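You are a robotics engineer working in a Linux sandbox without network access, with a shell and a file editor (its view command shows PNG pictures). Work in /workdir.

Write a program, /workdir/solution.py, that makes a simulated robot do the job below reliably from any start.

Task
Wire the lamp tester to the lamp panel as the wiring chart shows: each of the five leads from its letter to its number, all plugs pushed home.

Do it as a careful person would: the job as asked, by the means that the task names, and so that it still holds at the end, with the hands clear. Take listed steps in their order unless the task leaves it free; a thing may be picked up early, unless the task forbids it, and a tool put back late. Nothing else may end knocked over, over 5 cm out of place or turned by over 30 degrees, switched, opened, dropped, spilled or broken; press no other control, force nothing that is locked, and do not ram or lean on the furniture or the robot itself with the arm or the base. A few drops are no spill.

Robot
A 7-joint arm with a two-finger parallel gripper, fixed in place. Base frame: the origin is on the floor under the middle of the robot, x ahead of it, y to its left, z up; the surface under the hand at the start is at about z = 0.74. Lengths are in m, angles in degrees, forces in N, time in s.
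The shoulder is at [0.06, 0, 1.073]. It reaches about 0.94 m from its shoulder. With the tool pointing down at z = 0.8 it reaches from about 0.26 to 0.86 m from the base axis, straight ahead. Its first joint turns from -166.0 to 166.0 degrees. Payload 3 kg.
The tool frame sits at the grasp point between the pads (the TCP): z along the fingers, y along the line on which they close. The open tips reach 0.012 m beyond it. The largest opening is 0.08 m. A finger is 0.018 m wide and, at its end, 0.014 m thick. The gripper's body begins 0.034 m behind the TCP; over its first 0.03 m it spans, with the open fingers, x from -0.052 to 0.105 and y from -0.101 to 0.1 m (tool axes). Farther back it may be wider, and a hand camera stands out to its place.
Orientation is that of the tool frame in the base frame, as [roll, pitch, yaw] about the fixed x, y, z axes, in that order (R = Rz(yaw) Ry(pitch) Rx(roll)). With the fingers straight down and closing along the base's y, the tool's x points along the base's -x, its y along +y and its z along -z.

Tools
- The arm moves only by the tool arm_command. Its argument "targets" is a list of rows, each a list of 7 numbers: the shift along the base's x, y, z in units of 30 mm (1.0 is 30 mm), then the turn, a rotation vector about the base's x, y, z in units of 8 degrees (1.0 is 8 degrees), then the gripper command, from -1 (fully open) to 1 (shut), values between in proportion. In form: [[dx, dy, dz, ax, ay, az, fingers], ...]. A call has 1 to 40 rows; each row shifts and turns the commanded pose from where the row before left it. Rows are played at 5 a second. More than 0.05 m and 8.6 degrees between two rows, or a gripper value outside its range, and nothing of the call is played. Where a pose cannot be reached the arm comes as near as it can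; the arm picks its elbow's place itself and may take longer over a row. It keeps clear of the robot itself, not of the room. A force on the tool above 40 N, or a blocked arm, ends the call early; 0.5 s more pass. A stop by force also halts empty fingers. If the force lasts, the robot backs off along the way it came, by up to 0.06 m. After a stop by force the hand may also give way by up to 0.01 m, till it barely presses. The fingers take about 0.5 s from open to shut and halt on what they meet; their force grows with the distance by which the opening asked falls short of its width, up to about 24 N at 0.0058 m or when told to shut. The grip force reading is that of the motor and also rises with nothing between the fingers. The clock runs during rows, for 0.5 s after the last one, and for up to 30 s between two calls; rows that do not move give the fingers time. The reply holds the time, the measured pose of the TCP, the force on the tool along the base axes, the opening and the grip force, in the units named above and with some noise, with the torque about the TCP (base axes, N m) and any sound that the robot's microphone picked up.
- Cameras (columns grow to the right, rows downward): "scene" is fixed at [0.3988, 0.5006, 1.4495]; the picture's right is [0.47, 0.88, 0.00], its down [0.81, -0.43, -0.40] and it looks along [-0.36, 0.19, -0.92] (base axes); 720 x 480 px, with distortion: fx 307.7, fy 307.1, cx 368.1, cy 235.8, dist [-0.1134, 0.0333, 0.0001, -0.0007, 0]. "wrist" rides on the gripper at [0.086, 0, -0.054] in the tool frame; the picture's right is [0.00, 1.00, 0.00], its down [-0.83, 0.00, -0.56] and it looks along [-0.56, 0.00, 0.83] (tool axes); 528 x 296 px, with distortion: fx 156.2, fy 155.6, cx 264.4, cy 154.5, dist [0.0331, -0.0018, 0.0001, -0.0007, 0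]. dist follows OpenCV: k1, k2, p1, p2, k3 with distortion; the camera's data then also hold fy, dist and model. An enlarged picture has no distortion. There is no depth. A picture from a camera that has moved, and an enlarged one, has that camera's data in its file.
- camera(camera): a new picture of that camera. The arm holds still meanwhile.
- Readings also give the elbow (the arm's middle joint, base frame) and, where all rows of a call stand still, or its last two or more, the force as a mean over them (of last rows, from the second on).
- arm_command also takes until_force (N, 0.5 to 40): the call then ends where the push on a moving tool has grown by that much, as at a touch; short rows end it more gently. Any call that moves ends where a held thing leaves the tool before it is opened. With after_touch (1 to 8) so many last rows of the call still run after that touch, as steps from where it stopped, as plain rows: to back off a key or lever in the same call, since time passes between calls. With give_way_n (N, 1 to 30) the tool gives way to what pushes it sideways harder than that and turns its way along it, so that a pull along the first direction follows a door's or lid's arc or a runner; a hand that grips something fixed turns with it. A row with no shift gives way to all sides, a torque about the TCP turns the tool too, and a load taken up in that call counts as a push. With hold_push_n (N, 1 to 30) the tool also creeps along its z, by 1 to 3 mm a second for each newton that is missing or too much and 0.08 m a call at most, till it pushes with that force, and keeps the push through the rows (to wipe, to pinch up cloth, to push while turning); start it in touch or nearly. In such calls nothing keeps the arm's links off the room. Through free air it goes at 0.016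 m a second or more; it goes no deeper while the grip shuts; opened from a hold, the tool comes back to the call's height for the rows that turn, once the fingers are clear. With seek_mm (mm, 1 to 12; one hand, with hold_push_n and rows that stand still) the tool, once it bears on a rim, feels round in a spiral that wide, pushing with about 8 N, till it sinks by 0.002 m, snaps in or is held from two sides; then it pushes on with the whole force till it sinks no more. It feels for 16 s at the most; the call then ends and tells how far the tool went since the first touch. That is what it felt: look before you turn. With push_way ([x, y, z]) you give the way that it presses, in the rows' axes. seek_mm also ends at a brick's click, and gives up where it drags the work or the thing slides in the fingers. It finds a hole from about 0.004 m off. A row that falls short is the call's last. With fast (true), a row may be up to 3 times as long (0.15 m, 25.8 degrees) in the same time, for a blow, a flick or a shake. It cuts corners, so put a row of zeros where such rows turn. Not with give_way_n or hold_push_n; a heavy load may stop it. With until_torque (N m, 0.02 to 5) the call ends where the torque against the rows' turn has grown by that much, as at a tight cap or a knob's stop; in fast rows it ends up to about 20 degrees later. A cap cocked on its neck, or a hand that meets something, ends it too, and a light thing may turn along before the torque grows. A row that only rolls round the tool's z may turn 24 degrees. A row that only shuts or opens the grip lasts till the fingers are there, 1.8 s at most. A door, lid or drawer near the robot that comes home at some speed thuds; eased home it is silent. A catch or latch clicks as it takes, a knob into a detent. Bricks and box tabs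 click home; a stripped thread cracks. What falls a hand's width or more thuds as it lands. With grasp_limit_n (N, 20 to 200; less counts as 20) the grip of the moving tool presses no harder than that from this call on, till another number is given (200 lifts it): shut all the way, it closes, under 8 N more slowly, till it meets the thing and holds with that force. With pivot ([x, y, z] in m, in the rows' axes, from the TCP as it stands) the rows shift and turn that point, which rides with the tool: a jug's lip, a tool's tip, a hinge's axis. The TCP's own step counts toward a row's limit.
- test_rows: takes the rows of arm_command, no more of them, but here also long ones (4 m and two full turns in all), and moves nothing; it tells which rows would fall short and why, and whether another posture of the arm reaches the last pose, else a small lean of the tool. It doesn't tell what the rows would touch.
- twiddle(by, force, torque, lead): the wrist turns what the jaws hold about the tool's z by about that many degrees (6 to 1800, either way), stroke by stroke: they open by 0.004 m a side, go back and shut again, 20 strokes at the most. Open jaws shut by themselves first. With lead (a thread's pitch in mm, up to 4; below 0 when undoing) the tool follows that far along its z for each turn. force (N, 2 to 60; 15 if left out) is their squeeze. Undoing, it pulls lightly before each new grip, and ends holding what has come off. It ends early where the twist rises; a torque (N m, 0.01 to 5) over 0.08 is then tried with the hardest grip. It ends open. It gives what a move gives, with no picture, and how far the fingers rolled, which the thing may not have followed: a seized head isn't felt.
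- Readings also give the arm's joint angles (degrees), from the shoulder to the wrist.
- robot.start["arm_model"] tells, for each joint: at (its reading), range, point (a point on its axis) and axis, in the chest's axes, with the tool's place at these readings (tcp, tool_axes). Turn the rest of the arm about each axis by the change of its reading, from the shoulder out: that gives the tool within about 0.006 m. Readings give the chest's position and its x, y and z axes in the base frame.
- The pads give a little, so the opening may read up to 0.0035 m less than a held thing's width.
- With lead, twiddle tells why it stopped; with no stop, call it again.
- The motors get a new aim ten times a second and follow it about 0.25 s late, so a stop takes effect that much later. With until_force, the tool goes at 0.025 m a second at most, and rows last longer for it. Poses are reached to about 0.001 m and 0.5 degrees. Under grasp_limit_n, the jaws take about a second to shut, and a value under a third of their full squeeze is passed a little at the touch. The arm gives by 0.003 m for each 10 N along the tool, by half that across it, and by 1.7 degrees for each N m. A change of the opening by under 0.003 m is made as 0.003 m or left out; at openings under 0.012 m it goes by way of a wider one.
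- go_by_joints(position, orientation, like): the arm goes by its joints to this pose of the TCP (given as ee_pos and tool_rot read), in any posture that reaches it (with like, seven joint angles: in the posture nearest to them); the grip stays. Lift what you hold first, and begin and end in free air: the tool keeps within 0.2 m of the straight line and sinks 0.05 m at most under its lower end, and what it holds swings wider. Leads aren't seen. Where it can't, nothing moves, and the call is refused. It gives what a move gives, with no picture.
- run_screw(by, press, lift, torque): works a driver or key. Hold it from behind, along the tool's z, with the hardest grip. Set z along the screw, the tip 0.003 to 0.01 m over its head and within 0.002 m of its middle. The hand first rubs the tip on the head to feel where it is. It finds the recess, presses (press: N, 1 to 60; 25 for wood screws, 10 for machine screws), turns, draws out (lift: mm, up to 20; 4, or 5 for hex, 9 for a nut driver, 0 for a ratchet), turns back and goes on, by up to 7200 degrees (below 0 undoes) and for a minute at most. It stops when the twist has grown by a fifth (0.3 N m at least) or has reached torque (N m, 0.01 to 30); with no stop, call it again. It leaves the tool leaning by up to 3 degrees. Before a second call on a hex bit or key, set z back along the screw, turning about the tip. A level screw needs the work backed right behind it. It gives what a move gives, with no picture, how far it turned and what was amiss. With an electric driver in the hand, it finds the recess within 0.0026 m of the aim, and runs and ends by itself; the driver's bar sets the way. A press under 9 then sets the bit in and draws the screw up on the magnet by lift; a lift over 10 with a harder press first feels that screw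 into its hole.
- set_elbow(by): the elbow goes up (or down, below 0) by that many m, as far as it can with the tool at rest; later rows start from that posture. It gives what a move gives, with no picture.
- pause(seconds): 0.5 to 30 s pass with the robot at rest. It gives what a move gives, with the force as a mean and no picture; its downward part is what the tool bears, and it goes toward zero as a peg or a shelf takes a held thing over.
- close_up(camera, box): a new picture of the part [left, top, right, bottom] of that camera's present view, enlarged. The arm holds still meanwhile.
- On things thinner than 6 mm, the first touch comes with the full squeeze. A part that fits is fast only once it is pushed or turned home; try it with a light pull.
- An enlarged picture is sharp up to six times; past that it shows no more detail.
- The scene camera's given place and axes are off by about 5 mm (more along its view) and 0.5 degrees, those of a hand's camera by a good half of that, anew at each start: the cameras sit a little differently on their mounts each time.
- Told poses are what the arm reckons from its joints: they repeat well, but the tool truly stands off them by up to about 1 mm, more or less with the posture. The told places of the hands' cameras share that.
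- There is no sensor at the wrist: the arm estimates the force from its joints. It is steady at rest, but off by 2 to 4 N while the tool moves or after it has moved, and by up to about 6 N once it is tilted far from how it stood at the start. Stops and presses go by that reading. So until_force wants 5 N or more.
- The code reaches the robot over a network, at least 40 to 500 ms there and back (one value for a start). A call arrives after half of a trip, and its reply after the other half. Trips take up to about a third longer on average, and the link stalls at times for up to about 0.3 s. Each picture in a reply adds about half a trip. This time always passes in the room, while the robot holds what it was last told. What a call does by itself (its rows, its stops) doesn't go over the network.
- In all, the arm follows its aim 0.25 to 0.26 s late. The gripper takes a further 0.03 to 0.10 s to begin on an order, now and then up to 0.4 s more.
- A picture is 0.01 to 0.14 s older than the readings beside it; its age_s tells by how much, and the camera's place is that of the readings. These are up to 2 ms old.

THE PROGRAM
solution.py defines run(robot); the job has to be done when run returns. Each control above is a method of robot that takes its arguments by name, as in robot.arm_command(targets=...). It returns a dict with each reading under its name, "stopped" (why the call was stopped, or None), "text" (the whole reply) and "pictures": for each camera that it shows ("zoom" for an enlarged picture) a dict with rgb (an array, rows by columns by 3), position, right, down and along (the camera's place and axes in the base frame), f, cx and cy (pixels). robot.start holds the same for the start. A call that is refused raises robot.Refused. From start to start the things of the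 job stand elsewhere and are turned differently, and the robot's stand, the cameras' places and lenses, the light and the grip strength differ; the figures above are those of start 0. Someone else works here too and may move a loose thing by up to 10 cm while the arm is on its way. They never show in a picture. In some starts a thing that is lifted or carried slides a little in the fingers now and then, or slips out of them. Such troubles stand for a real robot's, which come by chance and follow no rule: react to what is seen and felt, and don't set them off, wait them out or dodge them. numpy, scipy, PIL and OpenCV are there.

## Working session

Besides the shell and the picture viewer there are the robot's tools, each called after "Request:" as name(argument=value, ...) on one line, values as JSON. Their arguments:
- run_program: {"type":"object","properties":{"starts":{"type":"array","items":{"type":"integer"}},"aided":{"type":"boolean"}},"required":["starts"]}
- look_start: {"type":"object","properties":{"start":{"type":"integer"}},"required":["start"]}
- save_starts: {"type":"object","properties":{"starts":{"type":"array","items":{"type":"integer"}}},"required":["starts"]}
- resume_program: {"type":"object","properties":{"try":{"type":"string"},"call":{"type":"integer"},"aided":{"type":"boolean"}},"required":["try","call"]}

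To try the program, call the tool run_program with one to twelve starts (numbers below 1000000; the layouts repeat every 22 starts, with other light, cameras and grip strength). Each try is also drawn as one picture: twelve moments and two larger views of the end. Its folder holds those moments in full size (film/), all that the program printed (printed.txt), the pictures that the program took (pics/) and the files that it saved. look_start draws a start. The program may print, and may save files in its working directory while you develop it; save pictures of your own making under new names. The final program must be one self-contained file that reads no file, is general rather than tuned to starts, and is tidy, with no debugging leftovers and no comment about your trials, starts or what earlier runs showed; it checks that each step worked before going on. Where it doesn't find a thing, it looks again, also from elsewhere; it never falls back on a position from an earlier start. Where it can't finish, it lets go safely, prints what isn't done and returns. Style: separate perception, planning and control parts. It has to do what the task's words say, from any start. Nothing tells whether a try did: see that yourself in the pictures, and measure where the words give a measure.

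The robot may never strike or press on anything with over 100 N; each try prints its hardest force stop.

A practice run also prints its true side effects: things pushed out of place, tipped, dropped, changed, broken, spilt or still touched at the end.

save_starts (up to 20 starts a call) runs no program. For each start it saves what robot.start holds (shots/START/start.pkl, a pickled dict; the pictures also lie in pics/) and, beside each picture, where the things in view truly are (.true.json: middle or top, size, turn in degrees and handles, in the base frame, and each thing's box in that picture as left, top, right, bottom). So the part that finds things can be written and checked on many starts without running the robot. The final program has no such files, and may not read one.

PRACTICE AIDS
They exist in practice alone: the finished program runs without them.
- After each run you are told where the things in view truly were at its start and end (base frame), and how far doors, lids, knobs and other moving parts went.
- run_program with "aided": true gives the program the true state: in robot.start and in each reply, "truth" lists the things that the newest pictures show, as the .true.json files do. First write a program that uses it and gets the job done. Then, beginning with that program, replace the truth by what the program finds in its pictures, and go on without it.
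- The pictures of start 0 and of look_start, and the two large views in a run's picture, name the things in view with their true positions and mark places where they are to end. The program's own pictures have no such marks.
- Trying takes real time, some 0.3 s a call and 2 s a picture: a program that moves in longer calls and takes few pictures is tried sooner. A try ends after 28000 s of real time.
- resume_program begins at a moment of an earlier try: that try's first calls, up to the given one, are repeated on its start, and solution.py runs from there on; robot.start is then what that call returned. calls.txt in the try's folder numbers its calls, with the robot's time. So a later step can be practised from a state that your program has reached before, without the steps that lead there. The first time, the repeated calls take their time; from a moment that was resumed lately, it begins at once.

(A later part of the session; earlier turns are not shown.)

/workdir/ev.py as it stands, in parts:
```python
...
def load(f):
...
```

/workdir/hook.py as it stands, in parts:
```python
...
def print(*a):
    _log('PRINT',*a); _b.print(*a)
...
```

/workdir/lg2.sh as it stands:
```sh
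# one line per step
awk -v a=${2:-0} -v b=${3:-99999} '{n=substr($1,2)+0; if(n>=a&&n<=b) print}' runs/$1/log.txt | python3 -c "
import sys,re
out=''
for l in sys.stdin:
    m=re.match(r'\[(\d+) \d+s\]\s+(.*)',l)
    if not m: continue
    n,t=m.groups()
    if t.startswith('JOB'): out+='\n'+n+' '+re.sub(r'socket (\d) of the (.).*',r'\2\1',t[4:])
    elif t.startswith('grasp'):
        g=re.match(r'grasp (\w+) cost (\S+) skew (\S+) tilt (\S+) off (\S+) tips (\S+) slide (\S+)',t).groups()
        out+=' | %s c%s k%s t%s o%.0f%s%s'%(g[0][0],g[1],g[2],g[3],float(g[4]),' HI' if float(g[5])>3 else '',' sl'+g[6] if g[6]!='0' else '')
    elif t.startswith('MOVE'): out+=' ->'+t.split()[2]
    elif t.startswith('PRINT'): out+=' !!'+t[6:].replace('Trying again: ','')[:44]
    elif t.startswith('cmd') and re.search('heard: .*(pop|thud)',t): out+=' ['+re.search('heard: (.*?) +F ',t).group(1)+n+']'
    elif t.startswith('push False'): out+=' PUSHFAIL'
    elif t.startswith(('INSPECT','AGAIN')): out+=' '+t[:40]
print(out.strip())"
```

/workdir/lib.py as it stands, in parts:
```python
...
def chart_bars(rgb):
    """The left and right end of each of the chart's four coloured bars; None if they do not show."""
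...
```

```bash
cd /workdir; sed -n 216,440p src/50_plan.py; cat src/60_arm.py
```

```text
                                - ((old.heading - pose.heading) / 25.0) ** 2) for old in self.tried)

    def on_body(self, offset, skew, tilt, tips, cost, slide=0.0):
        plug, slant = self.plug, (skew + 90.0) % 180.0 - 90.0
        angle = np.radians(abs(slant))
        opening = 2 * (PLUG_RADIUS / np.cos(angle) + 0.014 * np.tan(angle) + 0.004)
        pose = self.pose(plug.at(offset), plug.heading + skew, tilt, tips)
        entry = pose.shifted(slide * level(plug.heading))
        lying = Frame.level(plug.at(offset) - offset * level(plug.heading + slant), plug.heading + slant)
        cost += (self.clutter(plug.at(offset + slide), pose.heading, tilt, opening, tips, slide)
                 + self.repetition(entry) + 0.4 * angle + 0.2 * (tips > LOW_TIPS) + 2.0 * ramp(-plug.score, -0.75, -0.55))
        draw = 0.036 if self.foremost_crossing > offset + slide else 0.008
        return Grasp(plug, entry, pose, opening, lying, draw, cost, on_cord=False)

    def on_cord(self, index, skew, tilt):
        """The fingers open just wide enough for the piece of cord that passes between them."""
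        plug, piece = self.plug, self.cord[max(index - 3, 0):index + 4]
        across = Frame.level(self.cord[index], heading_of(piece[0] - piece[-1]) + skew)
        aside = across.local(piece)[:, 1]
        point, opening = across.at([0.0, (aside.min() + aside.max()) / 2, 0.0]), np.ptp(aside) + 0.013
        pose = self.pose(point, heading_of(across.axes[:, 0]), tilt, CORD_TIPS)
        heading = heading_of(plug.centre - point)
        length = (np.linalg.norm(plug.centre - point) + 0.004 * index - BOOT_END) / 2
        cost = (1.5 * self.clutter(point, pose.heading, tilt, opening, CORD_TIPS, 0.0) + self.repetition(pose)
                + 0.3 + 0.002 * index + 0.004 * tilt + 10.0 * opening)
        return Grasp(plug, pose, pose, opening, Frame.level(point + length * level(heading), heading), 0.008, cost, True)

    def in_room(self, grasps):
        for grasp in sorted(grasps, key=lambda grasp: grasp.cost):
            if (self.room.free(grasp.pose, grasp.opening) and self.room.free(grasp.entry, grasp.opening)
                    and (grasp.on_cord or self.room.out(grasp.lying.at([PIN_END, 0.0, 0.0])) > -0.003)):
                yield grasp

    def for_plugging(self, socket):
        """Grasps from which the plug can go straight into the socket, best first."""
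        ways = [(offset, 0.0) for offset in (-0.0035, -0.006, -0.0085, -0.011)]
        ways += [(-0.006, slide) for slide in (0.01, 0.017, 0.024, 0.031)]
        grasps = [self.on_body(offset, skew, tilt, tips, slide=slide, cost=12.0 * abs(offset + 0.006)
                               + 0.006 * abs(tilt - USUAL_TILT) + 0.1 * (slide > 0.0) + 6.0 * slide)
                  for offset, slide in ways for skew in range(-36, 37, 12)
                  for tilt in (22.0, USUAL_TILT, 38.0) for tips in (LOW_TIPS, HIGH_TIPS)]
        for grasp in self.in_room(grasps):
            end = self.room.plugging(socket, grasp.held)
            if end is not None and abs(end.heading - grasp.pose.heading) < 130.0:
                yield grasp

    def for_carrying(self):
        """Grasps by which the plug can be laid elsewhere, best first."""
        return self.in_room(self.on_body(offset, skew + flip, tilt, tips, 0.5 + 10.0 * abs(offset + 0.003)
                                         + 0.002 * tilt + 0.0005 * flip)
                            for offset in (-0.011, -0.006, 0.0, 0.006, 0.011) for skew in (-20, 0, 20)
                            for flip in (0, 180) for tilt in (0.0, 25.0) for tips in (LOW_TIPS, HIGH_TIPS))

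    def for_dragging(self):
        """Grasps on the cord, by which the plug can be drawn out from under other leads: the best at each place."""
        bench = self.bench
        lying = ((bench.read(bench.hanging[self.plug.colour], self.cord) < 0.01)
                 | (np.arange(len(self.cord)) < 12)) & (bench.read(bench.distances(~bench.top), self.cord) > 0.008)
        for index, flip in product(range(2, len(self.cord) - 2, 2), (0, 180)):
            if lying[index]:
                yield from islice(self.in_room(self.on_cord(index, flip + skew, tilt)
                                               for skew in (0, -30, 30) for tilt in (0.0, 25.0)), 1)


@dataclass
class Job:
    """A plug and the socket that it is to go into, or None where it is only to be moved clear.

    other_end is where the lead's other plug is, if that is known.
    """
    plug: Plug
    socket: Socket | None
    other_end: Frame | None


class Spots:
    """The places where a plug may be left, so that it can be plugged in from there."""

    def __init__(self, room, bench, job):
        self.room, self.bench, self.job = room, bench, job
        barred = bench.opened(bench.foreign | ~bench.top, 0.002)
        others = np.max([lead for colour, lead in bench.leads.items() if colour != job.plug.colour], axis=0)
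        taken = barred | bench.opened((others > 0.5) | ~bench.seen, 0.002)
        if job.other_end is not None:
            taken |= bench.stroke(job.other_end.at([[-0.05, 0.0, 0.0], [PIN_END, 0.0, 0.0]]), 0.012)
        self.space, self.cord_gaps = bench.distances(taken), bench.cord_gaps(job.plug.colour)
        self.plugged, self.crowded = self.cord_gaps < 0.003, bench.distances(bench.foreign) < 0.03
        centres = np.array([room.spot(right, out, PLUG_RADIUS) for right in np.arange(-0.21, 0.26, 0.01)
                            for out in np.arange(0.06, 0.265, 0.01)])
        self.centres = centres[bench.read(bench.distances(barred), centres) > 0.025]

    def costs(self, grasp, centres, headings):
        """A good spot is clear and near, and the hand neither crosses nor tightens a plugged cord on the way.

        A loose lead is best pulled by its bend: cord beyond the fingers would buckle.
        """
        room, bench, plug, start = self.room, self.bench, grasp.plug, grasp.pose.position
        pointing = np.column_stack([np.cos(np.radians(headings)), np.sin(np.radians(headings)), 0.0 * headings])
        length = -grasp.lying.local(start)[0]
        hands = centres - length * pointing
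        gaps = np.min([bench.read(self.space, centres + ahead * pointing) for ahead in (-0.016, -0.005, 0.008)], 0)
        ways = start + (hands - start)[:, None] * np.linspace(0.0, 1.1, 70)[:, None]
        snug = room.snugness(bench, self.cord_gaps, centres[:, None] + TRAIL[:, None] * pointing[:, None], room.filled)
        distances = np.linalg.norm(centres - plug.centre, axis=1)
        costs = (40.0 * np.maximum(0.028 - gaps, 0.0) + (0.3 if self.job.socket else 1.0) * snug + 1.5 * distances
                 + 0.001 * np.abs(wrap(headings - plug.heading)) + 0.003 * np.abs(wrap(headings - room.heading))
                 + 1.2 * bench.read(self.plugged, ways).max(1) + 100.0 * bench.read(self.crowded, hands))
        other = self.job.other_end
        if other is None:
            return costs
        costs += 0.3 * ((room.right(centres) - room.right(other.origin)) * (room.right(plug.centre) - room.right(other.origin)) < 0.0)
        if any(socket.filled for socket in room.ends(plug.colour)):
            slack = LEAD_LENGTH - length - np.linalg.norm(hands - other.origin, axis=1)
            return costs + 2.0 * np.maximum(0.2 - slack, 0.0) + 100.0 * np.maximum(0.1 - slack, 0.0)
        beyond = max(LEAD_LENGTH / 2 - 0.01 - length, 0.0)
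        trails = TRAIL - np.maximum(distances - 2 * beyond, 0.0)[:, None]
        twin_snug = room.snugness(bench, self.cord_gaps, other.origin + trails[..., None] * other.axes[:, 0], room.filled)
        return costs + 25.0 * distances * beyond + 0.3 * twin_snug

    def best(self, grasp):
        """The whole cost of moving the plug by this grasp and the pose that leaves it there; or None."""
        room, plug, centres = self.room, grasp.plug, self.centres
        centres = centres[np.linalg.norm(plug.centre - centres, axis=1) > 0.03]
        if grasp.on_cord:
            pulled = np.degrees(np.arctan2(*(plug.centre - centres)[:, 1::-1].T))
            usable = np.abs(wrap(pulled - heading_of(plug.centre - grasp.pose.position))) < 60.0
            centres, headings = centres[usable], pulled[usable]
        else:
            centres, headings = np.repeat(centres, 3, 0), room.heading + np.tile([-20.0, 0.0, 20.0], len(centres))
        costs = self.costs(grasp, centres, headings) if len(centres) else np.zeros(0)
        height = grasp.pose.position[2] - room.bench + (0.006 if grasp.on_cord else 0.001)
        for n in np.argsort(costs)[:100]:
            turn = wrap(headings[n] - heading_of(grasp.lying.axes[:, 0]))
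            pose = replace(grasp.pose, heading=grasp.pose.heading + turn).placing(grasp.held.origin, centres[n])
            pose = room.raised(pose, height)
            again = Pose(centres[n] + 0.01 * UP, room.unwound(headings[n], centres[n]), USUAL_TILT)
            if costs[n] < 5.0 and room.free(pose, grasp.opening) and room.free(again, 0.02):
                return grasp.cost + costs[n], pose
        return None


class Planner:
    """Chooses what to do next, and remembers what has not worked."""

    def __init__(self, room):
        self.room = room
        self.tried, self.attempts, self.phantoms, self.moved = [], [], [], Counter()
        self.blocking = {(first, later) for first, later in permutations(COLOURS, 2)
                         if any(room.blocks(first, socket) for socket in room.ends(later))}

    def loose_plugs(self, bench):
        """For each lead that is not done, those of its plugs that are seen on the bench."""
        def doubt(plug):
            return 0.25 * plug.count_in(self.phantoms) + 0.03 * plug.count_in(self.attempts) - plug.score
        counts = Counter(socket.colour for socket in self.room.sockets if not socket.filled)
        return {colour: sorted(bench.plugs(colour), key=doubt)[:count] for colour, count in counts.items()}

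    def next_end(self, bench, plugs):
        """The cost and the job of going on with a lead, if possible without crossing it.

        Plugging in one end draws the other plug back a little, and leaves no cord to drag it by.
        So a second plug that lies close to plugged cords is first moved clear of them.
        """
        room, options = self.room, []
        cord_gaps = bench.cord_gaps(plugs[0].colour)
        for plug in plugs:
            grasps = Grasps(room, bench, plug, self.tried)
            twin = next((other for other in plugs if other is not plug), None)
            for socket in room.ends(plug.colour):
                if socket.filled:
                    continue
                direct, partner = next(grasps.for_plugging(socket), None), room.partner(socket)
                cost = 0.5 * min(direct.cost if direct else np.inf, 1.5) + 0.4 * plug.count_in(self.attempts)
                if partner.filled:
                    cost, job = cost - 3.0, Job(plug, socket, partner.plug())
                elif twin is None:
                    cost, job = cost + 1.0, Job(plug, socket, None)
                else:
                    start, end, other, other_socket = room.right(np.array(
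                        [plug.centre, socket.mouth.origin, twin.centre, partner.mouth.origin]))
                    crossings = np.count_nonzero(np.diff(np.sign([start - other, end - other, end - other_socket])))
                    snug = room.snugness(bench, cord_gaps, twin.at(TRAIL), [socket, *room.filled])
                    cost += 0.9 * crossings + 0.5 * abs(end - start) + 0.4 * snug
                    clear_first = snug > 0.5 and twin.count_in(self.attempts) < 2 and self.moved[plug.colour] < 3
                    job = Job(twin, None, plug.frame) if clear_first else Job(plug, socket, twin.frame)
                options.append((cost, job))
        return min(options, key=lambda option: option[0])

    def next_job(self, bench):
        """Takes the leads in the order in which their cords come to lie over the fewest loose plugs."""
        loose = self.loose_plugs(bench)
        starts = {colour: self.next_end(bench, plugs) for colour, plugs in loose.items() if plugs}
        cover = {(colour, later): [self.room.covers(colour, plug) for plug in loose[later]]
                 for colour, later in permutations(starts, 2)}

        def cost(order):
            covered = sum(np.max([cover[colour, later] for colour in order[:n]], axis=0).sum()
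                          for n, later in enumerate(order) if n)
            return starts[order[0]][0] + covered + 5.0 * len(self.blocking & set(combinations(order, 2)))
        return starts[min(permutations(starts), key=cost)[0]][1] if starts else None

    def ways(self, job, bench, near, plug):
        """Grasps for the job, best first, each with the pose to leave the plug in, or None to plug it in.

        bench is the view of the whole bench; near is the close one, which showed the plug.
        """
        room = self.room
        close = Grasps(room, near, plug, self.tried)
        wide = Grasps(room, bench, replace(plug, centre=bench.shown(plug.centre)), self.tried)
        ways = [(grasp.cost, grasp, None) for grasp in islice(close.for_plugging(job.socket), 12)] if job.socket else []
        spots = Spots(room, bench, job)
        for grasp in [*islice(close.for_carrying(), 12), *close.for_dragging(), *wide.for_dragging()]:
            move = spots.best(grasp)
            if move is not None and (job.socket or grasp.cost < 1.5):
                ways.append((move[0] + 0.15 * self.moved[plug.colour], grasp, move[1]))
        return [(grasp, pose) for _, grasp, pose in sorted(ways, key=lambda way: way[0])]



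# ======================================================================================
# Control
# ======================================================================================

class Arm:
    """Moves the tool through poses, works the fingers and takes pictures."""

    def __init__(self, robot):
        self.robot = robot
        self.reply = robot.start
        self.opening = float(robot.start["width"])
        self.mount = np.zeros(6)
        self.sounds = []
        self.shoulder = np.add(robot.start["chest position"], robot.start["arm_model"]["point"][1])
        self.lens = robot.start["pictures"]["wrist"]
        self.camera_in_tool = self.frame.holding(camera_frame(self.lens))
        self.tool_in_camera = camera_frame(self.lens).holding(self.frame)
        azimuth = heading_of(self.position)
        heading = azimuth + (heading_of(self.axes[:, 0]) - azimuth - 40.0) % 360.0 + 40.0
        self.pose = Pose(self.position, heading)
        self.aim = (self.position, self.pose.axes)

    @property
    def position(self):
        return np.array(self.reply["ee_pos"], float)

    @property
    def axes(self):
        return Rotation.from_euler("xyz", self.reply["tool_rot"], degrees=True).as_matrix()

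    @property
    def frame(self):
        return Frame(self.position, self.axes)

    @property
    def width(self):
        return float(self.reply["width"])

    @property
    def force(self):
        return np.array(self.reply["ft_force"], float)

    def row(self, shift=(0.0, 0.0, 0.0), turn=(0.0, 0.0, 0.0)):
        grip = float(np.clip(1.0 - self.opening / 0.04, -1.0, 1.0))
        return [*map(float, np.divide(shift, 0.03)), *map(float, np.divide(turn, 8.0)), grip]

    def steps(self, poses, stride, turn):
        """The poses that the rows end in, on the way through the given ones."""
        steps, last = [], self.pose
        for pose in poses:
            angle = np.linalg.norm([pose.heading - last.heading, pose.tilt - last.tilt,
                                    pose.lean - last.lean])
            distance = np.linalg.norm(pose.position - last.position)
            count = int(max(1, np.ceil(distance / stride), np.ceil(angle / turn)))
            steps += [last.towards(pose, (n + 1) / count) for n in range(count)]
            last = pose
        return steps

    def rows(self, steps):
        rows, (position, axes) = [], self.aim
        for step in steps:
            turn = Rotation.from_matrix(step.axes @ axes.T).as_rotvec(degrees=True)
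            rows.append(self.row(step.position - position, turn))
            position, axes = step.position, step.axes
        return rows

    def send(self, rows, **options):
        self.reply = self.robot.arm_command(targets=rows, **options)
        if self.reply.get("heard"):
            self.sounds += re.findall("[a-z]+", str(self.reply["heard"]))

    def heard(self, sound):
        """Whether that sound was heard since it was last asked for."""
        count = len(self.sounds)
        self.sounds = [other for other in self.sounds if other != sound]
        return len(self.sounds) < count

    def in_reach(self, *poses):
        rows = self.rows(self.steps(poses, 0.06, 20.0))
        return len(rows) <= 40 and "every row is in reach" in self.robot.test_rows(targets=rows)["text"]

    def move(self, *poses, stride=0.03, turn=6.5, **options):
        """Goes through the poses; tells whether it got to the last without being stopped."""
        steps = self.steps(poses, stride, turn)
        for first in range(0, len(steps), 40):
            part = steps[first:first + 40]
            self.send(self.rows(part), **options)
            if self.reply["stopped"] or "out of reach" in self.reply["text"]:
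                self.take_over(part)
                return False
            self.pose, self.aim = part[-1], (part[-1].position, part[-1].axes)
        return True

    def take_over(self, steps):
        """Goes on from where the tool truly is, after a move that fell short."""
        def miss(step):
            return (np.linalg.norm(step.position - self.position)
                    + 0.1 * np.linalg.norm(step.axes - self.axes))
        self.pose = replace(min([self.pose, *steps], key=miss), position=self.position)
        self.aim = (self.position, self.axes)

    def go(self, *poses, **options):
        if not self.move(*poses, **options):
            raise Trouble(f"the arm fell short: {self.reply['stopped'] or 'out of reach'}")

    def settle(self):
        """Takes out what is left between the pose asked and the pose reached, in free air."""
        for _ in range(4):
            shift = np.linalg.norm(self.pose.position - self.position)
            turn = np.degrees(Rotation.from_matrix(self.pose.axes @ self.axes.T).magnitude())
            if shift < 0.0004 and turn < 0.5:
                return
            if shift > 0.04 or turn > 30.0:
                break
            self.aim = (self.position, self.axes)
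            count = int(max(shift / 0.02, turn / 6.0)) + 1
            row = np.array(self.rows([self.pose])[0])
            row[:6] *= 0.85 / count
            self.send([row.tolist()] * count + [self.row()])
            self.aim = (self.pose.position, self.pose.axes)
        if np.linalg.norm(self.pose.position - self.position) > 0.002:
            raise Trouble("the arm is held off its aim")

    def ease(self):
        """Takes the aim back to where the tool is, so that it no longer presses."""
        self.move(replace(self.pose, position=self.position))

    def rest(self):
        self.send([self.row()])

    def grip(self, opening):
        if opening != self.opening:
            self.opening = opening
            self.send([self.row()])

    def look(self, points=None):
        """A view from the hand camera, enlarged as far as still shows all the points."""
        self.rest()
        if points is None:
            picture = self.robot.camera(camera="wrist")["pictures"]["wrist"]
        else:
            picture = self.robot.close_up(camera="wrist", box=self.zoom_box(points))["pictures"]["zoom"]
        return View(picture, self.mount, (camera_frame(picture).carrying(self.tool_in_camera), self.width))

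    def zoom_box(self, points):
        camera = self.frame.carrying(self.camera_in_tool)
        told = dict(self.lens, position=camera.origin, **dict(zip(("right", "down", "along"), camera.axes.T)))
        size = np.array(self.lens["rgb"].shape[1::-1])
        pixels = np.clip(View(told, self.mount).pixels(points), 0, size)
        low, high = pixels.min(0), pixels.max(0)
        half = size / 2 * np.clip(((high - low) / size).max(), 1 / 6, 1.0)
        middle = np.clip((low + high) / 2, half, size - half)
        return [int(round(edge)) for edge in (*(middle - half), *(middle + half))]
```

```bash
cd /workdir; cat src/70_work.py; cat hook.py
```

```text
def box_points(middle, *halves):
    """The corners of a region round a middle point, given by its half edges."""
    points = np.array([middle])
    for half in halves:
        points = np.vstack([points + half, points - half])
    return points


def camera_at(point, heading, tilt, lean=0.0):
    return Pose(point, heading, tilt, lean).placing(CAMERA_PLACE, point)


class Setup:
    """Finds the boxes, measures their sockets and reads the chart."""

    SOCKET_VIEWS = [(0, 0.0, 0.16, 0.12, 0, 62, 0), (0, 0.05, 0.11, 0.15, 25, 40, 0),
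                    (0, 0.0, 0.085, 0.12, 0, 30, 0), (1, -0.03, 0.16, 0.12, 0, 62, 0),
                    (1, -0.07, 0.12, 0.15, -15, 40, 15), (1, -0.02, 0.085, 0.12, 0, 30, 0)]

    def __init__(self, arm):
        self.arm = arm

    def room(self):
        boxes, fronts = self.measure(self.find_boxes())
        chart = self.chart(boxes, fronts)
        sockets = [Socket(f"socket {index + 1} of the {name}", Frame.level(box.socket(index), box.heading), colour)
                   for colour, indices in chart.items()
                   for name, box, index in zip(("tester", "panel"), boxes, indices)]
        return Room(boxes, sockets, self.arm.shoulder)

    def panel_guesses(self):
        """Where the panel may be, by the first pictures and then by looks round the bench."""
        guesses = [find_panel(View(picture)) for picture in self.arm.robot.start["pictures"].values()]
        yield max(guesses, key=lambda guess: guess[1])
        for azimuth in (55.0, 25.0, 80.0, -5.0):
            self.arm.go(Pose(0.48 * level(azimuth) + 1.08 * UP, azimuth + 90.0, 25.0))
            yield find_panel(self.arm.look())

    def find_boxes(self):
        for panel, score in self.panel_guesses():
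            if score < 0.6:
                continue
            for out, height in ((0.12, 0.36), (0.06, 0.32)):
                middle = panel.centre - 0.11 * panel.right
                self.arm.go(camera_at(middle - out * panel.inward + height * UP, panel.heading, 45.0))
                view = self.arm.look(box_points(middle + 0.05 * UP + 0.04 * panel.inward,
                                                0.36 * panel.right, 0.12 * panel.inward))
                panel = find_panel(view)[0] or panel
                tester = find_tester(view, panel)[0]
                if tester is not None:
                    return [tester, panel]
        raise Trouble("the tester and the panel were not found")

    def measure(self, boxes):
        """Looks at the sockets from several sides, which also tells how the camera sits."""
        arm = self.arm
        for nudge in (0.0, 0.015, -0.015):
            sightings, fronts, misfit = [], {}, np.inf
            for number, right, out, up, turn, tilt, lean in self.SOCKET_VIEWS:
                box = boxes[number]
                eye = box.centre + (right + nudge) * box.right - out * box.inward + up * UP
                arm.go(camera_at(eye, box.heading + turn, tilt, lean))
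                view = arm.look(box_points(box.centre + 0.012 * UP, 0.105 * box.right, 0.035 * UP))
                pixels = find_sockets(view, box)
                if len(pixels) >= 3:
                    sightings.append((view.picture, number, pixels))
                    fronts.setdefault(number, view.picture)
                    arm.mount, boxes, misfit = adjust(sightings, boxes)
            if len(sightings) >= 5 and misfit < 0.8:
                return boxes, [View(fronts[number], arm.mount) for number in range(2)]
        raise Trouble("the sockets could not be measured")

    def chart(self, boxes, fronts):
        """For each colour, the indices of its sockets on the tester and on the panel."""
        labels = [socket_labels(view, box) for view, box in zip(fronts, boxes)]
        box, middle = boxes[0], (boxes[0].centre + boxes[1].centre) / 2
        for right, out, height in ((0.0, 0.08, 0.26), (-0.06, 0.04, 0.30), (0.06, 0.12, 0.22)):
            self.arm.go(camera_at(middle + right * box.right - out * box.inward + height * UP, box.heading, 80.0))
            view = self.arm.look(box_points(middle + 0.26 * box.inward + 0.08 * UP, 0.26 * box.right,
                                            0.13 * UP + 0.07 * box.inward))
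            chart = read_chart(view, labels)
            if chart is not None:
                return chart
        raise Trouble("the wiring chart could not be read")


class Wiring:
    """Takes the plugs one by one and pushes them home."""

    SURVEY_SPOTS = [(0.02, 0.18, 0.30, 20.0), (-0.1, 0.16, 0.28, 20.0), (0.13, 0.16, 0.28, 20.0),
                    (0.02, 0.26, 0.24, 45.0)]
    MOST_STEPS, MOST_FAILURES = 80, 14

    def __init__(self, arm, room):
        self.arm, self.room = arm, room
        self.planner = Planner(room)
        self.hue = None
        self.way_down = None
        self.failures = 0

    def run(self):
        for _ in range(self.MOST_STEPS):
            if self.failures == self.MOST_FAILURES:
                break
            try:
                complete = len(self.room.filled) == len(self.room.sockets)
                if self.arm.heard("pop") or complete:
                    if self.inspect() and complete:
                        return
                else:
                    self.do_next()
                self.failures = 0
            except (Trouble, self.arm.robot.Refused) as trouble:
                self.failures += 1
                print(f"Trying again: {trouble}.")
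                self.let_go()
        raise Trouble("too many steps went wrong")

    # ---- looking

    def travel(self, *poses):
        """Goes to the poses by way of a height that clears the boxes."""
        room = self.room
        above = [room.raised(pose, max(TRAVEL_HEIGHT, pose.position[2] - room.bench))
                 for pose in (self.arm.pose, poses[0])]
        self.arm.go(*above, *poses)

    def look_down(self, point, height, heading, tilt=USUAL_TILT):
        """Brings the camera that high over the point, or as nearly over it as the arm reaches."""
        upright = camera_at(point + height * UP, max(heading, heading_of(point) + 55.0), tilt)
        target = upright.frame.local(point)
        pose = self.room.leaning(lambda lean: replace(upright, lean=lean).placing(target, point))
        if pose is None:
            raise Trouble("a place to look from is out of reach")
        self.travel(pose)

    def survey(self, right, out, height, tilt):
        """The whole bench in front of the boxes, seen from over that spot."""
        room = self.room
        self.arm.grip(0.02)
        self.look_down(room.spot(right, out), height, room.heading, tilt)
        middle = room.spot(0.02, 0.175, CORD_RADIUS)
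        view = self.arm.look(box_points(middle, 0.29 * level(room.heading + 90.0), 0.185 * level(room.heading)))
        bench = BenchMap(view, Sheet.flat(middle, room.heading, 0.62, 0.39, 0.001), room)
        self.hue = bench.hue
        return bench

    def close_look(self, plug):
        """The bench round a plug, seen from right above it, and that plug as it lies now."""
        room = self.room
        heading = room.heading + np.clip(wrap(plug.heading - room.heading), -20.0, 45.0)
        plug = replace(plug, centre=room.spot(room.right(plug.centre), room.out(plug.centre), PLUG_RADIUS + 0.001))
        self.look_down(plug.centre, 0.191, heading)
        middle = plug.at(-0.01)
        view = self.arm.look(box_points(middle, 0.07 * level(heading), 0.1 * level(heading + 90.0)))
        bench = BenchMap(view, Sheet.flat(middle, heading, 0.22, 0.18, 0.0005), room, self.hue)

        def distance(other):
            return np.linalg.norm(other.centre - plug.centre)
        near = [other for other in bench.plugs(plug.colour) if distance(other) < 0.02]
        if not near:
            self.planner.phantoms.append(plug)
            raise Trouble(f"the {plug.colour} plug is not where it was seen")
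        return bench, max(near, key=lambda other: other.score - 15.0 * distance(other))

    def gauge(self, expected, spans, in_hand=False):
        """Measures a plug from near by: how it differs from what is expected, and its colour."""
        outline = expected.at(block_corners((-0.034, -0.012, -0.006), (0.034, 0.012, 0.006)))
        view = self.arm.look(self.arm.frame.at(outline) if in_hand else outline)
        gauge = PlugGauge(view, view.hand[0].carrying(expected) if in_hand else expected)
        terms, score = gauge.fit(spans)
        return terms, gauge.colour(gauge.moved(terms)) if score > 0.3 else None

    # ---- one plug from the bench

    def find_job(self):
        """The view of the bench and the next job. Where there is none, or none has worked, it looks from elsewhere."""
        spots = self.SURVEY_SPOTS
        for n in range(len(spots)):
            bench = self.survey(*spots[(self.failures // 2 + n) % len(spots)])
            job = self.planner.next_job(bench)
            if job is not None:
                return bench, job
        raise Trouble("no loose plug is in view")

    def do_next(self):
        """Plugs in one plug, or moves it to where that can be done."""
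        bench, job = self.find_job()
        self.planner.attempts.append(job.plug)
        for grasp, pose in self.planner.ways(job, bench, *self.close_look(job.plug))[:20]:
            if self.arm.in_reach(self.room.raised(grasp.entry, TRAVEL_HEIGHT), grasp.entry, grasp.pose):
                self.take(grasp)
                return self.plug_in(grasp, job.socket) if pose is None else self.move_plug(grasp, pose)
        raise Trouble(f"there is no way to take the {job.plug.colour} plug")

    def take(self, grasp):
        """Comes down on the lead and closes the fingers on it."""
        arm = self.arm
        self.planner.tried.append(grasp.entry)
        arm.grip(grasp.opening)
        self.travel(grasp.entry.shifted(0.02 * UP))
        arm.settle()
        arm.move(grasp.entry, stride=0.004, until_force=8.0)
        if arm.position[2] > grasp.entry.position[2] + 0.002:
            raise Trouble(f"the fingers met something above the {grasp.plug.colour} plug")
        slide = grasp.pose.position - grasp.entry.position
        if slide.any() and not arm.move(arm.pose.shifted(slide), stride=0.004, until_force=8.0):
            raise Trouble(f"the fingers met something beside the {grasp.plug.colour} plug")
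        arm.grip(0.0)
        self.check_hold(grasp.plug.colour, grasp.on_cord)

    def check_hold(self, colour, on_cord=False):
        least, most = (0.0012, 0.0085) if on_cord else (0.0098, 0.0132)
        if not least < self.arm.width < most:
            raise Trouble(f"the {colour} lead is not held properly")

    def carry(self, grasp, *poses):
        moved = self.arm.move(*poses, stride=0.015, turn=5.0)
        self.check_hold(grasp.plug.colour, grasp.on_cord)
        if not moved:
            raise Trouble(f"the {grasp.plug.colour} lead could not be carried")

    def lift(self, grasp, height):
        """The poses that draw the plug back from under what lies ahead of it, and raise it."""
        room = self.room
        start = grasp.pose.shifted(0.004 * UP)
        drawn = start.shifted(0.006 * UP - grasp.draw * level(heading_of(grasp.lying.axes[:, 0])))
        if not room.free(drawn, 0.012):
            drawn = start
        drawn = drawn.shifted(level(room.heading) * min(room.out(drawn.position) - 0.075, 0.0))
        self.way_down = room.raised(drawn, start.position[2] - room.bench)
        return start, drawn, room.raised(drawn, height)

    def move_plug(self, grasp, pose):
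        room = self.room
        self.planner.moved[grasp.plug.colour] += 1
        height = grasp.pose.position[2] - room.bench + (0.016 if grasp.on_cord else 0.025)
        self.carry(grasp, *self.lift(grasp, height), room.raised(pose, height), pose.shifted(0.008 * UP))
        self.arm.move(pose, stride=0.004, until_force=8.0)
        self.release(0.0)

    def plug_in(self, grasp, socket):
        arm, room = self.arm, self.room
        held = grasp.held
        held = replace(held, origin=held.origin + arm.axes.T @ UP * (grasp.pose.position[2] - arm.position[2]))
        inward = level(socket.heading)
        above = self.home(socket, held).shifted(-0.05 * inward + (CARRY_HEIGHT - SOCKET_HEIGHT) * UP)
        self.carry(grasp, *self.lift(grasp, above.position[2] - room.bench), above)
        for attempt in range(3):
            held = self.measure_held(held, socket.colour)
            if self.insert(socket, held, feel=attempt > 0):
                break
            self.carry(grasp, arm.pose.shifted(-0.03 * inward), above)
        else:
            raise Trouble(f"the plug does not go into {socket.name}")
        socket.filled = True
        self.release(0.004)
        self.see_home(socket)

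    # ---- at a socket

    def home(self, socket, held):
        pose = self.room.plugging(socket, held)
        if pose is None:
            raise Trouble(f"{socket.name} is out of reach")
        return pose

    def measure_held(self, held, colour):
        """Where the plug truly is in the fingers. Height and pitch are seen less sharply than the rest."""
        terms, seen = self.gauge(held, (0.009, 0.0015, 0.006, 16.0, 2.0), in_hand=True)
        if seen != colour:
            raise Trouble(f"what the fingers hold is not a {colour} plug")
        ahead, _, up, pitch, _ = terms
        up = up + 0.001 if abs(up + 0.0015) > 0.0012 else -0.0005
        return held.carrying(PlugGauge.change(np.array([ahead, 0.0, up, pitch * (abs(pitch) > 1.5), 0.0])))

    def insert(self, socket, held, feel):
        """Brings the pin before the socket and pushes; tells whether it went in."""
        arm = self.arm
        home, inward = self.home(socket, held), level(socket.heading)
        before = home.shifted(-0.017 * inward)
        arm.go(self.room.raised(before, arm.pose.position[2] - self.room.bench), before, stride=0.012)
        arm.settle()
        arm.heard("snap")
        if feel:
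            arm.move(home.shifted(-0.006 * inward), stride=0.0012, until_force=6.0)
            arm.send([arm.row()] * 3, hold_push_n=22.0, seek_mm=4.0, push_way=inward.tolist())
            arm.take_over([home])
        else:
            self.push(home, inward)
        self.check_hold(socket.colour)
        if arm.heard("snap"):
            return True
        plug = arm.frame.carrying(self.measure_held(held, socket.colour))
        short, *off_axis = socket.plug().local(plug.origin)
        return short > -0.0065 and np.hypot(*off_axis) < 0.005

    def push(self, home, inward):
        if self.arm.move(home.shifted(OVERTRAVEL * inward), stride=0.0012, until_force=26.0):
            self.arm.ease()

    def release(self, back):
        arm = self.arm
        self.way_down = None
        arm.grip(0.02)
        arm.go(arm.pose.shifted(0.02 * UP - back * level(self.room.heading)), stride=0.01)

    def gap(self, socket):
        """How far the plug in a socket stands short of home; None where there is none."""
        self.look_down(socket.mouth.at([-0.03, 0.0, 0.0]), 0.158, socket.heading)
        terms, seen = self.gauge(socket.plug(0.003), (0.005, 0.002, 0.004, 3.0, 2.0))
        return 0.003 - terms[0] if seen == socket.colour else None

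    def see_home(self, socket):
        """Looks at a plug in its socket and pushes it again if need be; tells whether all was well."""
        for attempt in range(3):
            gap = self.gap(socket)
            socket.filled = gap is not None
            if gap is None or gap < 0.0015:
                return socket.filled and attempt == 0
            self.push_again(socket, gap)
        return False

    def push_again(self, socket, gap):
        arm = self.arm
        home, inward = self.home(socket, USUAL_HOLD), level(socket.heading)
        pose = home.shifted(-gap * inward)
        arm.grip(0.02)
        self.travel(pose.shifted(0.02 * UP))
        arm.settle()
        if arm.move(pose, stride=0.004, until_force=8.0):
            arm.grip(0.0)
            socket.filled = arm.width > 0.008
            self.push(home, inward)
        self.release(0.004)

    def inspect(self):
        """Looks at all the plugs that should be in; tells whether all was well."""
        sockets = sorted(self.room.filled, key=lambda socket: self.room.right(socket.mouth.origin))
        return all([self.see_home(socket) for socket in sockets])

    def let_go(self):
        """Lays down what the fingers still hold, and raises the hand clear."""
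        arm, room = self.arm, self.room
        if self.way_down is not None and arm.width > 0.0012:
            clear = arm.pose.shifted(level(room.heading) * min(room.out(arm.position) - 0.075, 0.0))
            height = max(clear.position[2], self.way_down.position[2] + 0.02) - room.bench
            arm.move(clear, room.raised(clear, height), room.raised(self.way_down, height), stride=0.015, turn=5.0)
            arm.move(room.raised(arm.pose, self.way_down.position[2] - room.bench), stride=0.005, until_force=8.0)
        self.way_down = None
        arm.grip(0.022)
        arm.move(room.raised(arm.pose, max(TRAVEL_HEIGHT, arm.position[2] - room.bench)), stride=0.015)


def run(robot):
    arm, room = Arm(robot), None
    try:
        room = Setup(arm).room()
        Wiring(arm, room).run()
        print("All five leads are plugged in as the chart shows.")
    except (Trouble, robot.Refused) as trouble:
        missing = [socket.name for socket in room.sockets if not socket.filled] if room else ["all sockets"]
        print(f"Not done: {trouble}. Without a plug: {', '.join(missing) or 'none, but not all are seen home'}.")


# ---------------- development logging ----------------
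import pickle as _pk, time as _time, builtins as _b
np.set_printoptions(suppress=True,precision=1,linewidth=200)
_D={'gauge':[],'maps':[],'misc':[]}; _S={}
def _log(*a):
    arm=_S.get('arm'); n=_S.get('n',0)
    with open('log.txt','a') as f: _b.print(f"[{n} {arm.reply['clock'] if arm else 0:.0f}s]",*a,file=f)
def print(*a):
    _log('PRINT',*a); _b.print(*a)
def _wrap(owner,name,after=None,before=None):
    f=owner[name] if isinstance(owner,dict) else getattr(owner,name)
    def g(*a,**k):
        if before: before(*a,**k)
        r=f(*a,**k)
        if after: after(r,*a,**k)
        return r
    if isinstance(owner,dict): owner[name]=g
    else: setattr(owner,name,g)
class _R:
    def __init__(s,r): s._r=r
    def __getattr__(s,k):
        v=getattr(s._r,k)
        if k in('start','Refused'): return v
        def g(**kw):
            _S['n']=_S.get('n',0)+1; r=v(**kw)
            if r.get('truth'): _S['truth']=r['truth']
            if k=='arm_command' and (r['stopped'] or r.get('heard') or 'out of reach' in r['text']):
                _log('   cmd',{a:b for a,b in kw.items() if a!='targets'},'stop:',(r['stopped'] or '')[:70],'heard:',r.get('heard'),'REACH' if 'out of reach' in r['text'] else '','F',r['ft_force'],'w',r['width'])
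            return r
        return g
def _sd(p):
    r=_S['room']; return f"({r.right(p)*1000+113:.0f},{r.out(p)*1000:.0f})"
def _pl(p): return f"{p.colour}{_sd(p.centre)}h{wrap(p.heading-135):.0f}s{p.score:.2f}"
def _true(colour,centre):
    T=[t for t in _S.get('truth',[]) if t['name']==colour+' plug']
    return min(T,key=lambda t:np.linalg.norm(t['centre']-centre)) if T else None
def _gr(g): return f"{'CORD' if g.on_cord else 'body'} cost {g.cost:.2f} skew {wrap(g.pose.heading-g.plug.heading):.0f} tilt {g.pose.tilt:.0f} off {(g.pose.position-g.plug.centre)@level(g.plug.heading)*1000:.1f} tips {(g.pose.position[2]-pad_drop(g.pose.tilt)-_S['room'].bench)*1000:.1f}"
def _map(m,plugs,tag):
    im=np.clip(m.rgb,0,255).astype(np.uint8).copy()
    for p in plugs:
        c=m.sheet.cells(p.at(np.array([-.014,.014,.024,.014,-.014]),np.array([-.006,-.006,0,.006,.006])))
        cv2.polylines(im,[np.round(c*16).astype(np.int32)],True,(255,0,255),1,cv2.LINE_AA,4)
    cv2.imwrite(f"{tag}{_S['n']:03d}.png",im[:,:,::-1])
_wrap(Arm,'__init__',lambda r,s,*a:_S.update(arm=s))
_wrap(Room,'__init__',lambda r,s,*a:(_S.update(room=s),_D.update(boxes=[(b.centre,b.heading) for b in s.boxes],mount=_S['arm'].mount),_log('boxes',[(b.centre*1000,round(b.heading,2)) for b in s.boxes],_S['arm'].mount*1000)))
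_wrap(globals(),'read_chart',lambda r,v,l:(_D['misc'].append(('chart',v.picture)),_log('chart',r)))
_wrap(globals(),'socket_labels',lambda r,v,b:_D['misc'].append(('front',v.picture)))
_wrap(BenchMap,'__init__',lambda r,s,v,sh,room,*a:_D['maps'].append((_S['n'],v.picture,(v.hand[0].origin,v.hand[0].axes,v.hand[1]),(sh.middle,sh.right,sh.up,sh.half,sh.cell),[k.filled for k in room.sockets],s.hue,_S.get('truth'))))
def _job(r,pl,bench,*a):
    P=[p for c in COLOURS for p in bench.plugs(c)]; _map(bench,P,'s')
    _log('SURVEY',' '.join(_pl(p).replace(p.colour,p.colour[0]) for p in P))
    if r: _log('JOB',_pl(r.plug),r.socket.name if r.socket else 'CLEAR')
_wrap(Planner,'next_job',_job)
def _close(r,s,plug,*a):
    _map(r[0],[r[1]],'c'); t=_true(plug.colour,r[1].centre)
    _log(' close',_pl(r[1]),t and (Frame.level(r[1].centre,r[1].heading).local(t['centre'])*1000,round((t['yaw']-r[1].heading)%180-90),t['tilt']))
_wrap(Wiring,'close_look',_close)
_wrap(Wiring,'take',lambda r,s,g:_log(' took w',s.arm.width,'off',(s.arm.position-g.pose.position)*1000,'F',s.arm.force),lambda s,g:_log(' grasp',_gr(g),'slide %.0f'%(np.linalg.norm(g.entry.position-g.pose.position)*1000),'draw',g.draw))
_wrap(Wiring,'move_plug',before=lambda s,g,p:_log(' MOVE to',_sd(p.frame.at(g.held.origin)),'turn',round(p.heading-g.pose.heading)))
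def _fit(r,s,spans):
    pl=s.moved(r[0]); c=s.colour(pl); t=_true(c,pl.origin)
    _D['gauge'].append((_S['n'],s.view.picture,s.expected.origin,s.expected.axes,spans,r,t))
    _log(' gauge',r[0]*[1e3,1e3,1e3,1,1],round(r[1],2),c,'truth',t and (s.expected.local(t['centre'])*1000,round((t['yaw']-135)%180-90),t['tilt']))
_wrap(PlugGauge,'fit',_fit)
def _push(r,s,sock,held,**k):
    _log(' push',r,'lean',s.arm.pose.lean,'plug-home',sock.plug().local(s.arm.frame.at(held.origin))*1000,'w',s.arm.width,'F',s.arm.force)
_wrap(Wiring,'insert',_push)
_wrap(Wiring,'push_again',lambda r,s,k,g:_log(' AGAIN',k.name,g,k.filled))
_wrap(Wiring,'inspect',lambda r,s:_log('INSPECT',r))
_run=run
def run(robot):
    t=_time.time()
    try: _run(_R(robot))
    finally:
        _pk.dump(_D,open('D.pkl','wb')); _log('END real',round(_time.time()-t))
        if 'room' in _S: _b.print('filled',sum(k.filled for k in _S['room'].sockets),'calls',_S['n'],'real',round(_time.time()-t))
```

```bash
cd /workdir; cat t12.py; cat mont.py; ls runs/018_start5 runs/018_start5/pics | head -60; cat runs/018_start5/log.txt
```

```text
from lib import *
import lib,pickle,sys
np.set_printoptions(suppress=True,precision=2,linewidth=200)
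for f in sys.argv[1:]:
    D=pickle.load(open(f+'/D.pkl','rb'))
    fr=[p for k,p in D['misc'] if k=='front']; ch=[p for k,p in D['misc'] if k=='chart']
    L=[socket_labels(View(p,D['mount']),Box(*b)) for p,b in zip(fr,D['boxes'])]
    G=[]; g0=lib.glyph
    def g(r): x=g0(r); G.append(x); return x
    lib.glyph=g
    for p in ch:
        G.clear(); r=read_chart(View(p),L)
        out=''
        for k in (0,1):
            if len(G)>=4*k+4 and all(x is not None for x in G[4*k:4*k+4]):
                M=np.sort(np.array(G[4*k:4*k+4])@np.array(L[k]).T,1); out+=f" min {M[:,-1].min():.2f} margin {(M[:,-1]-M[:,-2]).min():.2f}"
        print(f,r==dict(red=(0, 1), yellow=(1, 0), green=(2, 3), blue=(3, 4), white=(4, 2)) or r,out)
    lib.glyph=g0
import sys,cv2,numpy as np
out=sys.argv[1]; cols=int(sys.argv[2]); sc=float(sys.argv[3]); ims=[cv2.imread(f) for f in sys.argv[4:]]
h=max(i.shape[0] for i in ims); w=max(i.shape[1] for i in ims)
L=[]
for i,f in zip(ims,sys.argv[4:]):
    c=np.zeros((h,w,3),np.uint8); c[:i.shape[0],:i.shape[1]]=i
    c=cv2.resize(c,None,fx=sc,fy=sc,interpolation=cv2.INTER_CUBIC if sc>=1 else cv2.INTER_AREA)
    cv2.putText(c,f.split('/')[-1][:-4],(3,14),0,0.45,(255,0,255),1); L.append(c)
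while len(L)%cols: L.append(L[0]*0)
cv2.imwrite(out,np.vstack([np.hstack(L[i:i+cols]) for i in range(0,len(L),cols)]))
runs/018_start5:
D.pkl
calls.txt
film
film.png
log.txt
pics
printed.txt
solution.py

runs/018_start5/pics:
000_scene.json
000_scene.png
000_wrist.json
000_wrist.png
004_zoom.json
004_zoom.png
007_zoom.json
007_zoom.png
011_zoom.json
011_zoom.png
014_zoom.json
014_zoom.png
018_zoom.json
018_zoom.png
021_zoom.json
021_zoom.png
025_zoom.json
025_zoom.png
028_zoom.json
028_zoom.png
032_zoom.json
032_zoom.png
035_zoom.json
035_zoom.png
[24 27s] chart None
[27 29s] chart None
[30 32s] chart None
[30 32s] PRINT Not done: the wiring chart could not be read. Without a plug: all sockets.
[30 32s] END real 37
```

```bash
cd /workdir; sh lg2.sh 018_start16; awk '{n=substr($1,2)+0; if(n>=245&&n<=300) print}' runs/018_start16/log.txt | cut -c1-220
```

```text
31 blue(177,142)h-11s0.90 t4 | b c0.37 k0 t29 o-6 HI
57 blue(226,152)h-17s0.91 p5 | b c0.38 k0 t29 o-6 HI
86 red(98,81)h11s0.92 t1 | b c0.16 k0 t29 o-6 sl10
112 red(141,68)h15s0.91 p2 | b c0.01 k0 t29 o-6
138 yellow(252,53)h-25s0.90 CLEAR | C c0.58 k123 t0 o-226 ->(233,250)
157 yellow(173,274)h1s0.96 t2 | b c0.00 k0 t29 o-6
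181 yellow(227,255)h-83s0.94 p1 | b c0.25 k36 t29 o-6
206 white(3,61)h-21s0.80 CLEAR | C c0.74 k95 t25 o-216 ->(3,230)
225 white(12,228)h0s0.93 p3 | b c0.00 k0 t29 o-6
249 white(-26,241)h-4s0.84 t5 | b c0.51 k12 t29 o-4 HI !!what the fingers hold is not a white plug.
280 white(-32,248)h42s0.89 t5 | b c0.19 k0 t29 o-6 sl10 !!the fingers met something above the white pl
295 white(-30,246)h44s0.89 t5 | b c0.63 k12 t22 o-8 HI
321 green(62,154)h164s0.93 CLEAR | b c0.64 k0 t25 o6 !!the fingers met something above the green pl
336 green(61,155)h144s0.92 CLEAR | C c0.87 k6 t25 o-34 !!the fingers met something above the green pl
351 green(60,149)h111s0.94 t3 | b c0.40 k0 t29 o-6 sl31 !!the fingers met something beside the green p
368 green(57,148)h96s0.92 t3 | b c0.45 k0 t29 o-6 sl31 !!the fingers met something above the green pl
383 green(47,146)h84s0.87 t3 | b c1.34 k-12 t29 o-6 HI sl24
413 green(-46,51)h148s0.46 p4 !!the green plug is not where it was seen.
422 green(-28,28)h-45s0.43 p4 !!the green plug is not where it was seen.
434 green(-84,29)h109s0.66 p4 !!the green plug is not where it was seen.
446 green(-56,24)h-25s0.58 p4 !!the green plug is not where it was seen.
455 green(-68,61)h2s0.53 p4 !!the green plug is not where it was seen.
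464 green(-29,58)h-158s0.51 p4 !!the green plug is not where it was seen.
473 green(-62,8)h93s0.91 p4 !!the green plug is not where it was seen.
482 green(-29,5)h22s0.68 p4 !!the green plug is not where it was seen.
491 green(-51,88)h-11s0.41 p4 !!the green plug is not where it was seen.
500 green(-46,50)h148s0.45 p4 !!the green plug is not where it was seen.
512 green(-65,99)h-8s0.46 p4 !!the green plug is not where it was seen.
524 green(-85,29)h110s0.66 p4 !!the green plug is not where it was seen.
533 green(-57,24)h-24s0.58 p4 !!the green plug is not where it was seen.
542 green(-68,61)h3s0.52 p4 !!the green plug is not where it was seen. !!Not done: too many steps went wrong. Without
[246 394s]  gauge [ 3.  -0.1  1.3  0.6  0.5] 0.42 white truth (array([ 2.2, -0.3,  0.5]), 0, 90)
[249 397s] SURVEY r(41,104)h-141s0.45 g(-45,139)h0s0.89 g(-88,106)h-2s0.85 b(31,78)h-172s0.47 w(-26,241)h-4s0.84
[249 397s] JOB white(-26,241)h-4s0.84 socket 5 of the tester
[252 403s]  close white(-23,239)h-2s0.91 (array([-0.8,  0.5,  0.5]), -1, 88)
[253 403s]  grasp body cost 0.51 skew 12 tilt 29 off -3.5 tips 4.4 slide 0 draw 0.008
[261 415s]  took w 0.0109 off [ 0.1 -0.1  0.2] F [ 1.5 -0.9  1. ]
[264 420s]  gauge [ 0.3  0.3 -3.2  0.1  0.4] 0.42 white truth (array([0.9, 0.2, 0.1]), 1, 90)
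[270 427s]    cmd {'until_force': 26.0} stop: stopped in row 28: the force on the tool changed by as much as was ask heard: None  F [2.5, -2.7, -0.8] w 0.0109
[272 434s]  gauge [-4.4  0.6 -2.2 -0.   1.8] 0.2 white truth (array([-2.6, -0.5,  1.1]), 1, 87)
[272 434s] PRINT Trying again: what the fingers hold is not a white plug.
[280 447s] SURVEY g(-26,167)h41s0.77 g(111,262)h-15s0.73 g(85,330)h142s0.70 g(102,301)h152s0.49 b(50,121)h58s0.45 w(-32,248)h42s0.89
[280 447s] JOB white(-32,248)h42s0.89 socket 5 of the tester
[283 453s]  close white(-29,247)h42s1.00 (array([-0.9,  0.2, -0.5]), 0, 90)
[284 453s]  grasp body cost 0.19 skew 0 tilt 29 off -6.0 tips 1.2 slide 10 draw 0.008
[289 460s]    cmd {'until_force': 8.0} stop: stopped in row 6: the force on the tool changed by as much as was aske heard: None  F [2.0, 0.0, 3.2] w 0.0188
[289 462s] PRINT Trying again: the fingers met something above the white plug.
[295 469s] SURVEY r(42,69)h18s0.43 g(-23,174)h13s0.93 g(-56,242)h57s0.85 b(199,157)h-59s0.45 b(87,142)h-123s0.42 w(-30,246)h44s0.89
[295 469s] JOB white(-30,246)h44s0.89 socket 5 of the tester
[298 475s]  close white(-28,244)h43s0.96 (array([-1.2,  0.4, -0.5]), 0, 90)
[299 475s]  grasp body cost 0.63 skew 12 tilt 22 off -8.5 tips 4.4 slide 0 draw 0.008
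```

```bash
cd /workdir; python3 mont.py v/a.png 2 1.3 runs/018_start5/pics/007_zoom.png runs/018_start5/pics/018_zoom.png runs/018_start5/pics/025_zoom.png runs/018_start5/pics/028_zoom.png runs/018_start5/pics/032_zoom.png runs/018_start5/pics/035_zoom.png; python3 - <<'E'
from lib import *
import pickle
D=pickle.load(open('runs/018_start5/D.pkl','rb'))
print(D.keys(),[k for k,p in D['misc']])
for k,p in D['misc']:
    if k=='chart': print(chart_bars(np.float32(p['rgb'])))
E
```

```text
dict_keys(['gauge', 'maps', 'misc']) ['front', 'front', 'chart', 'chart', 'chart']
None
None
None
```

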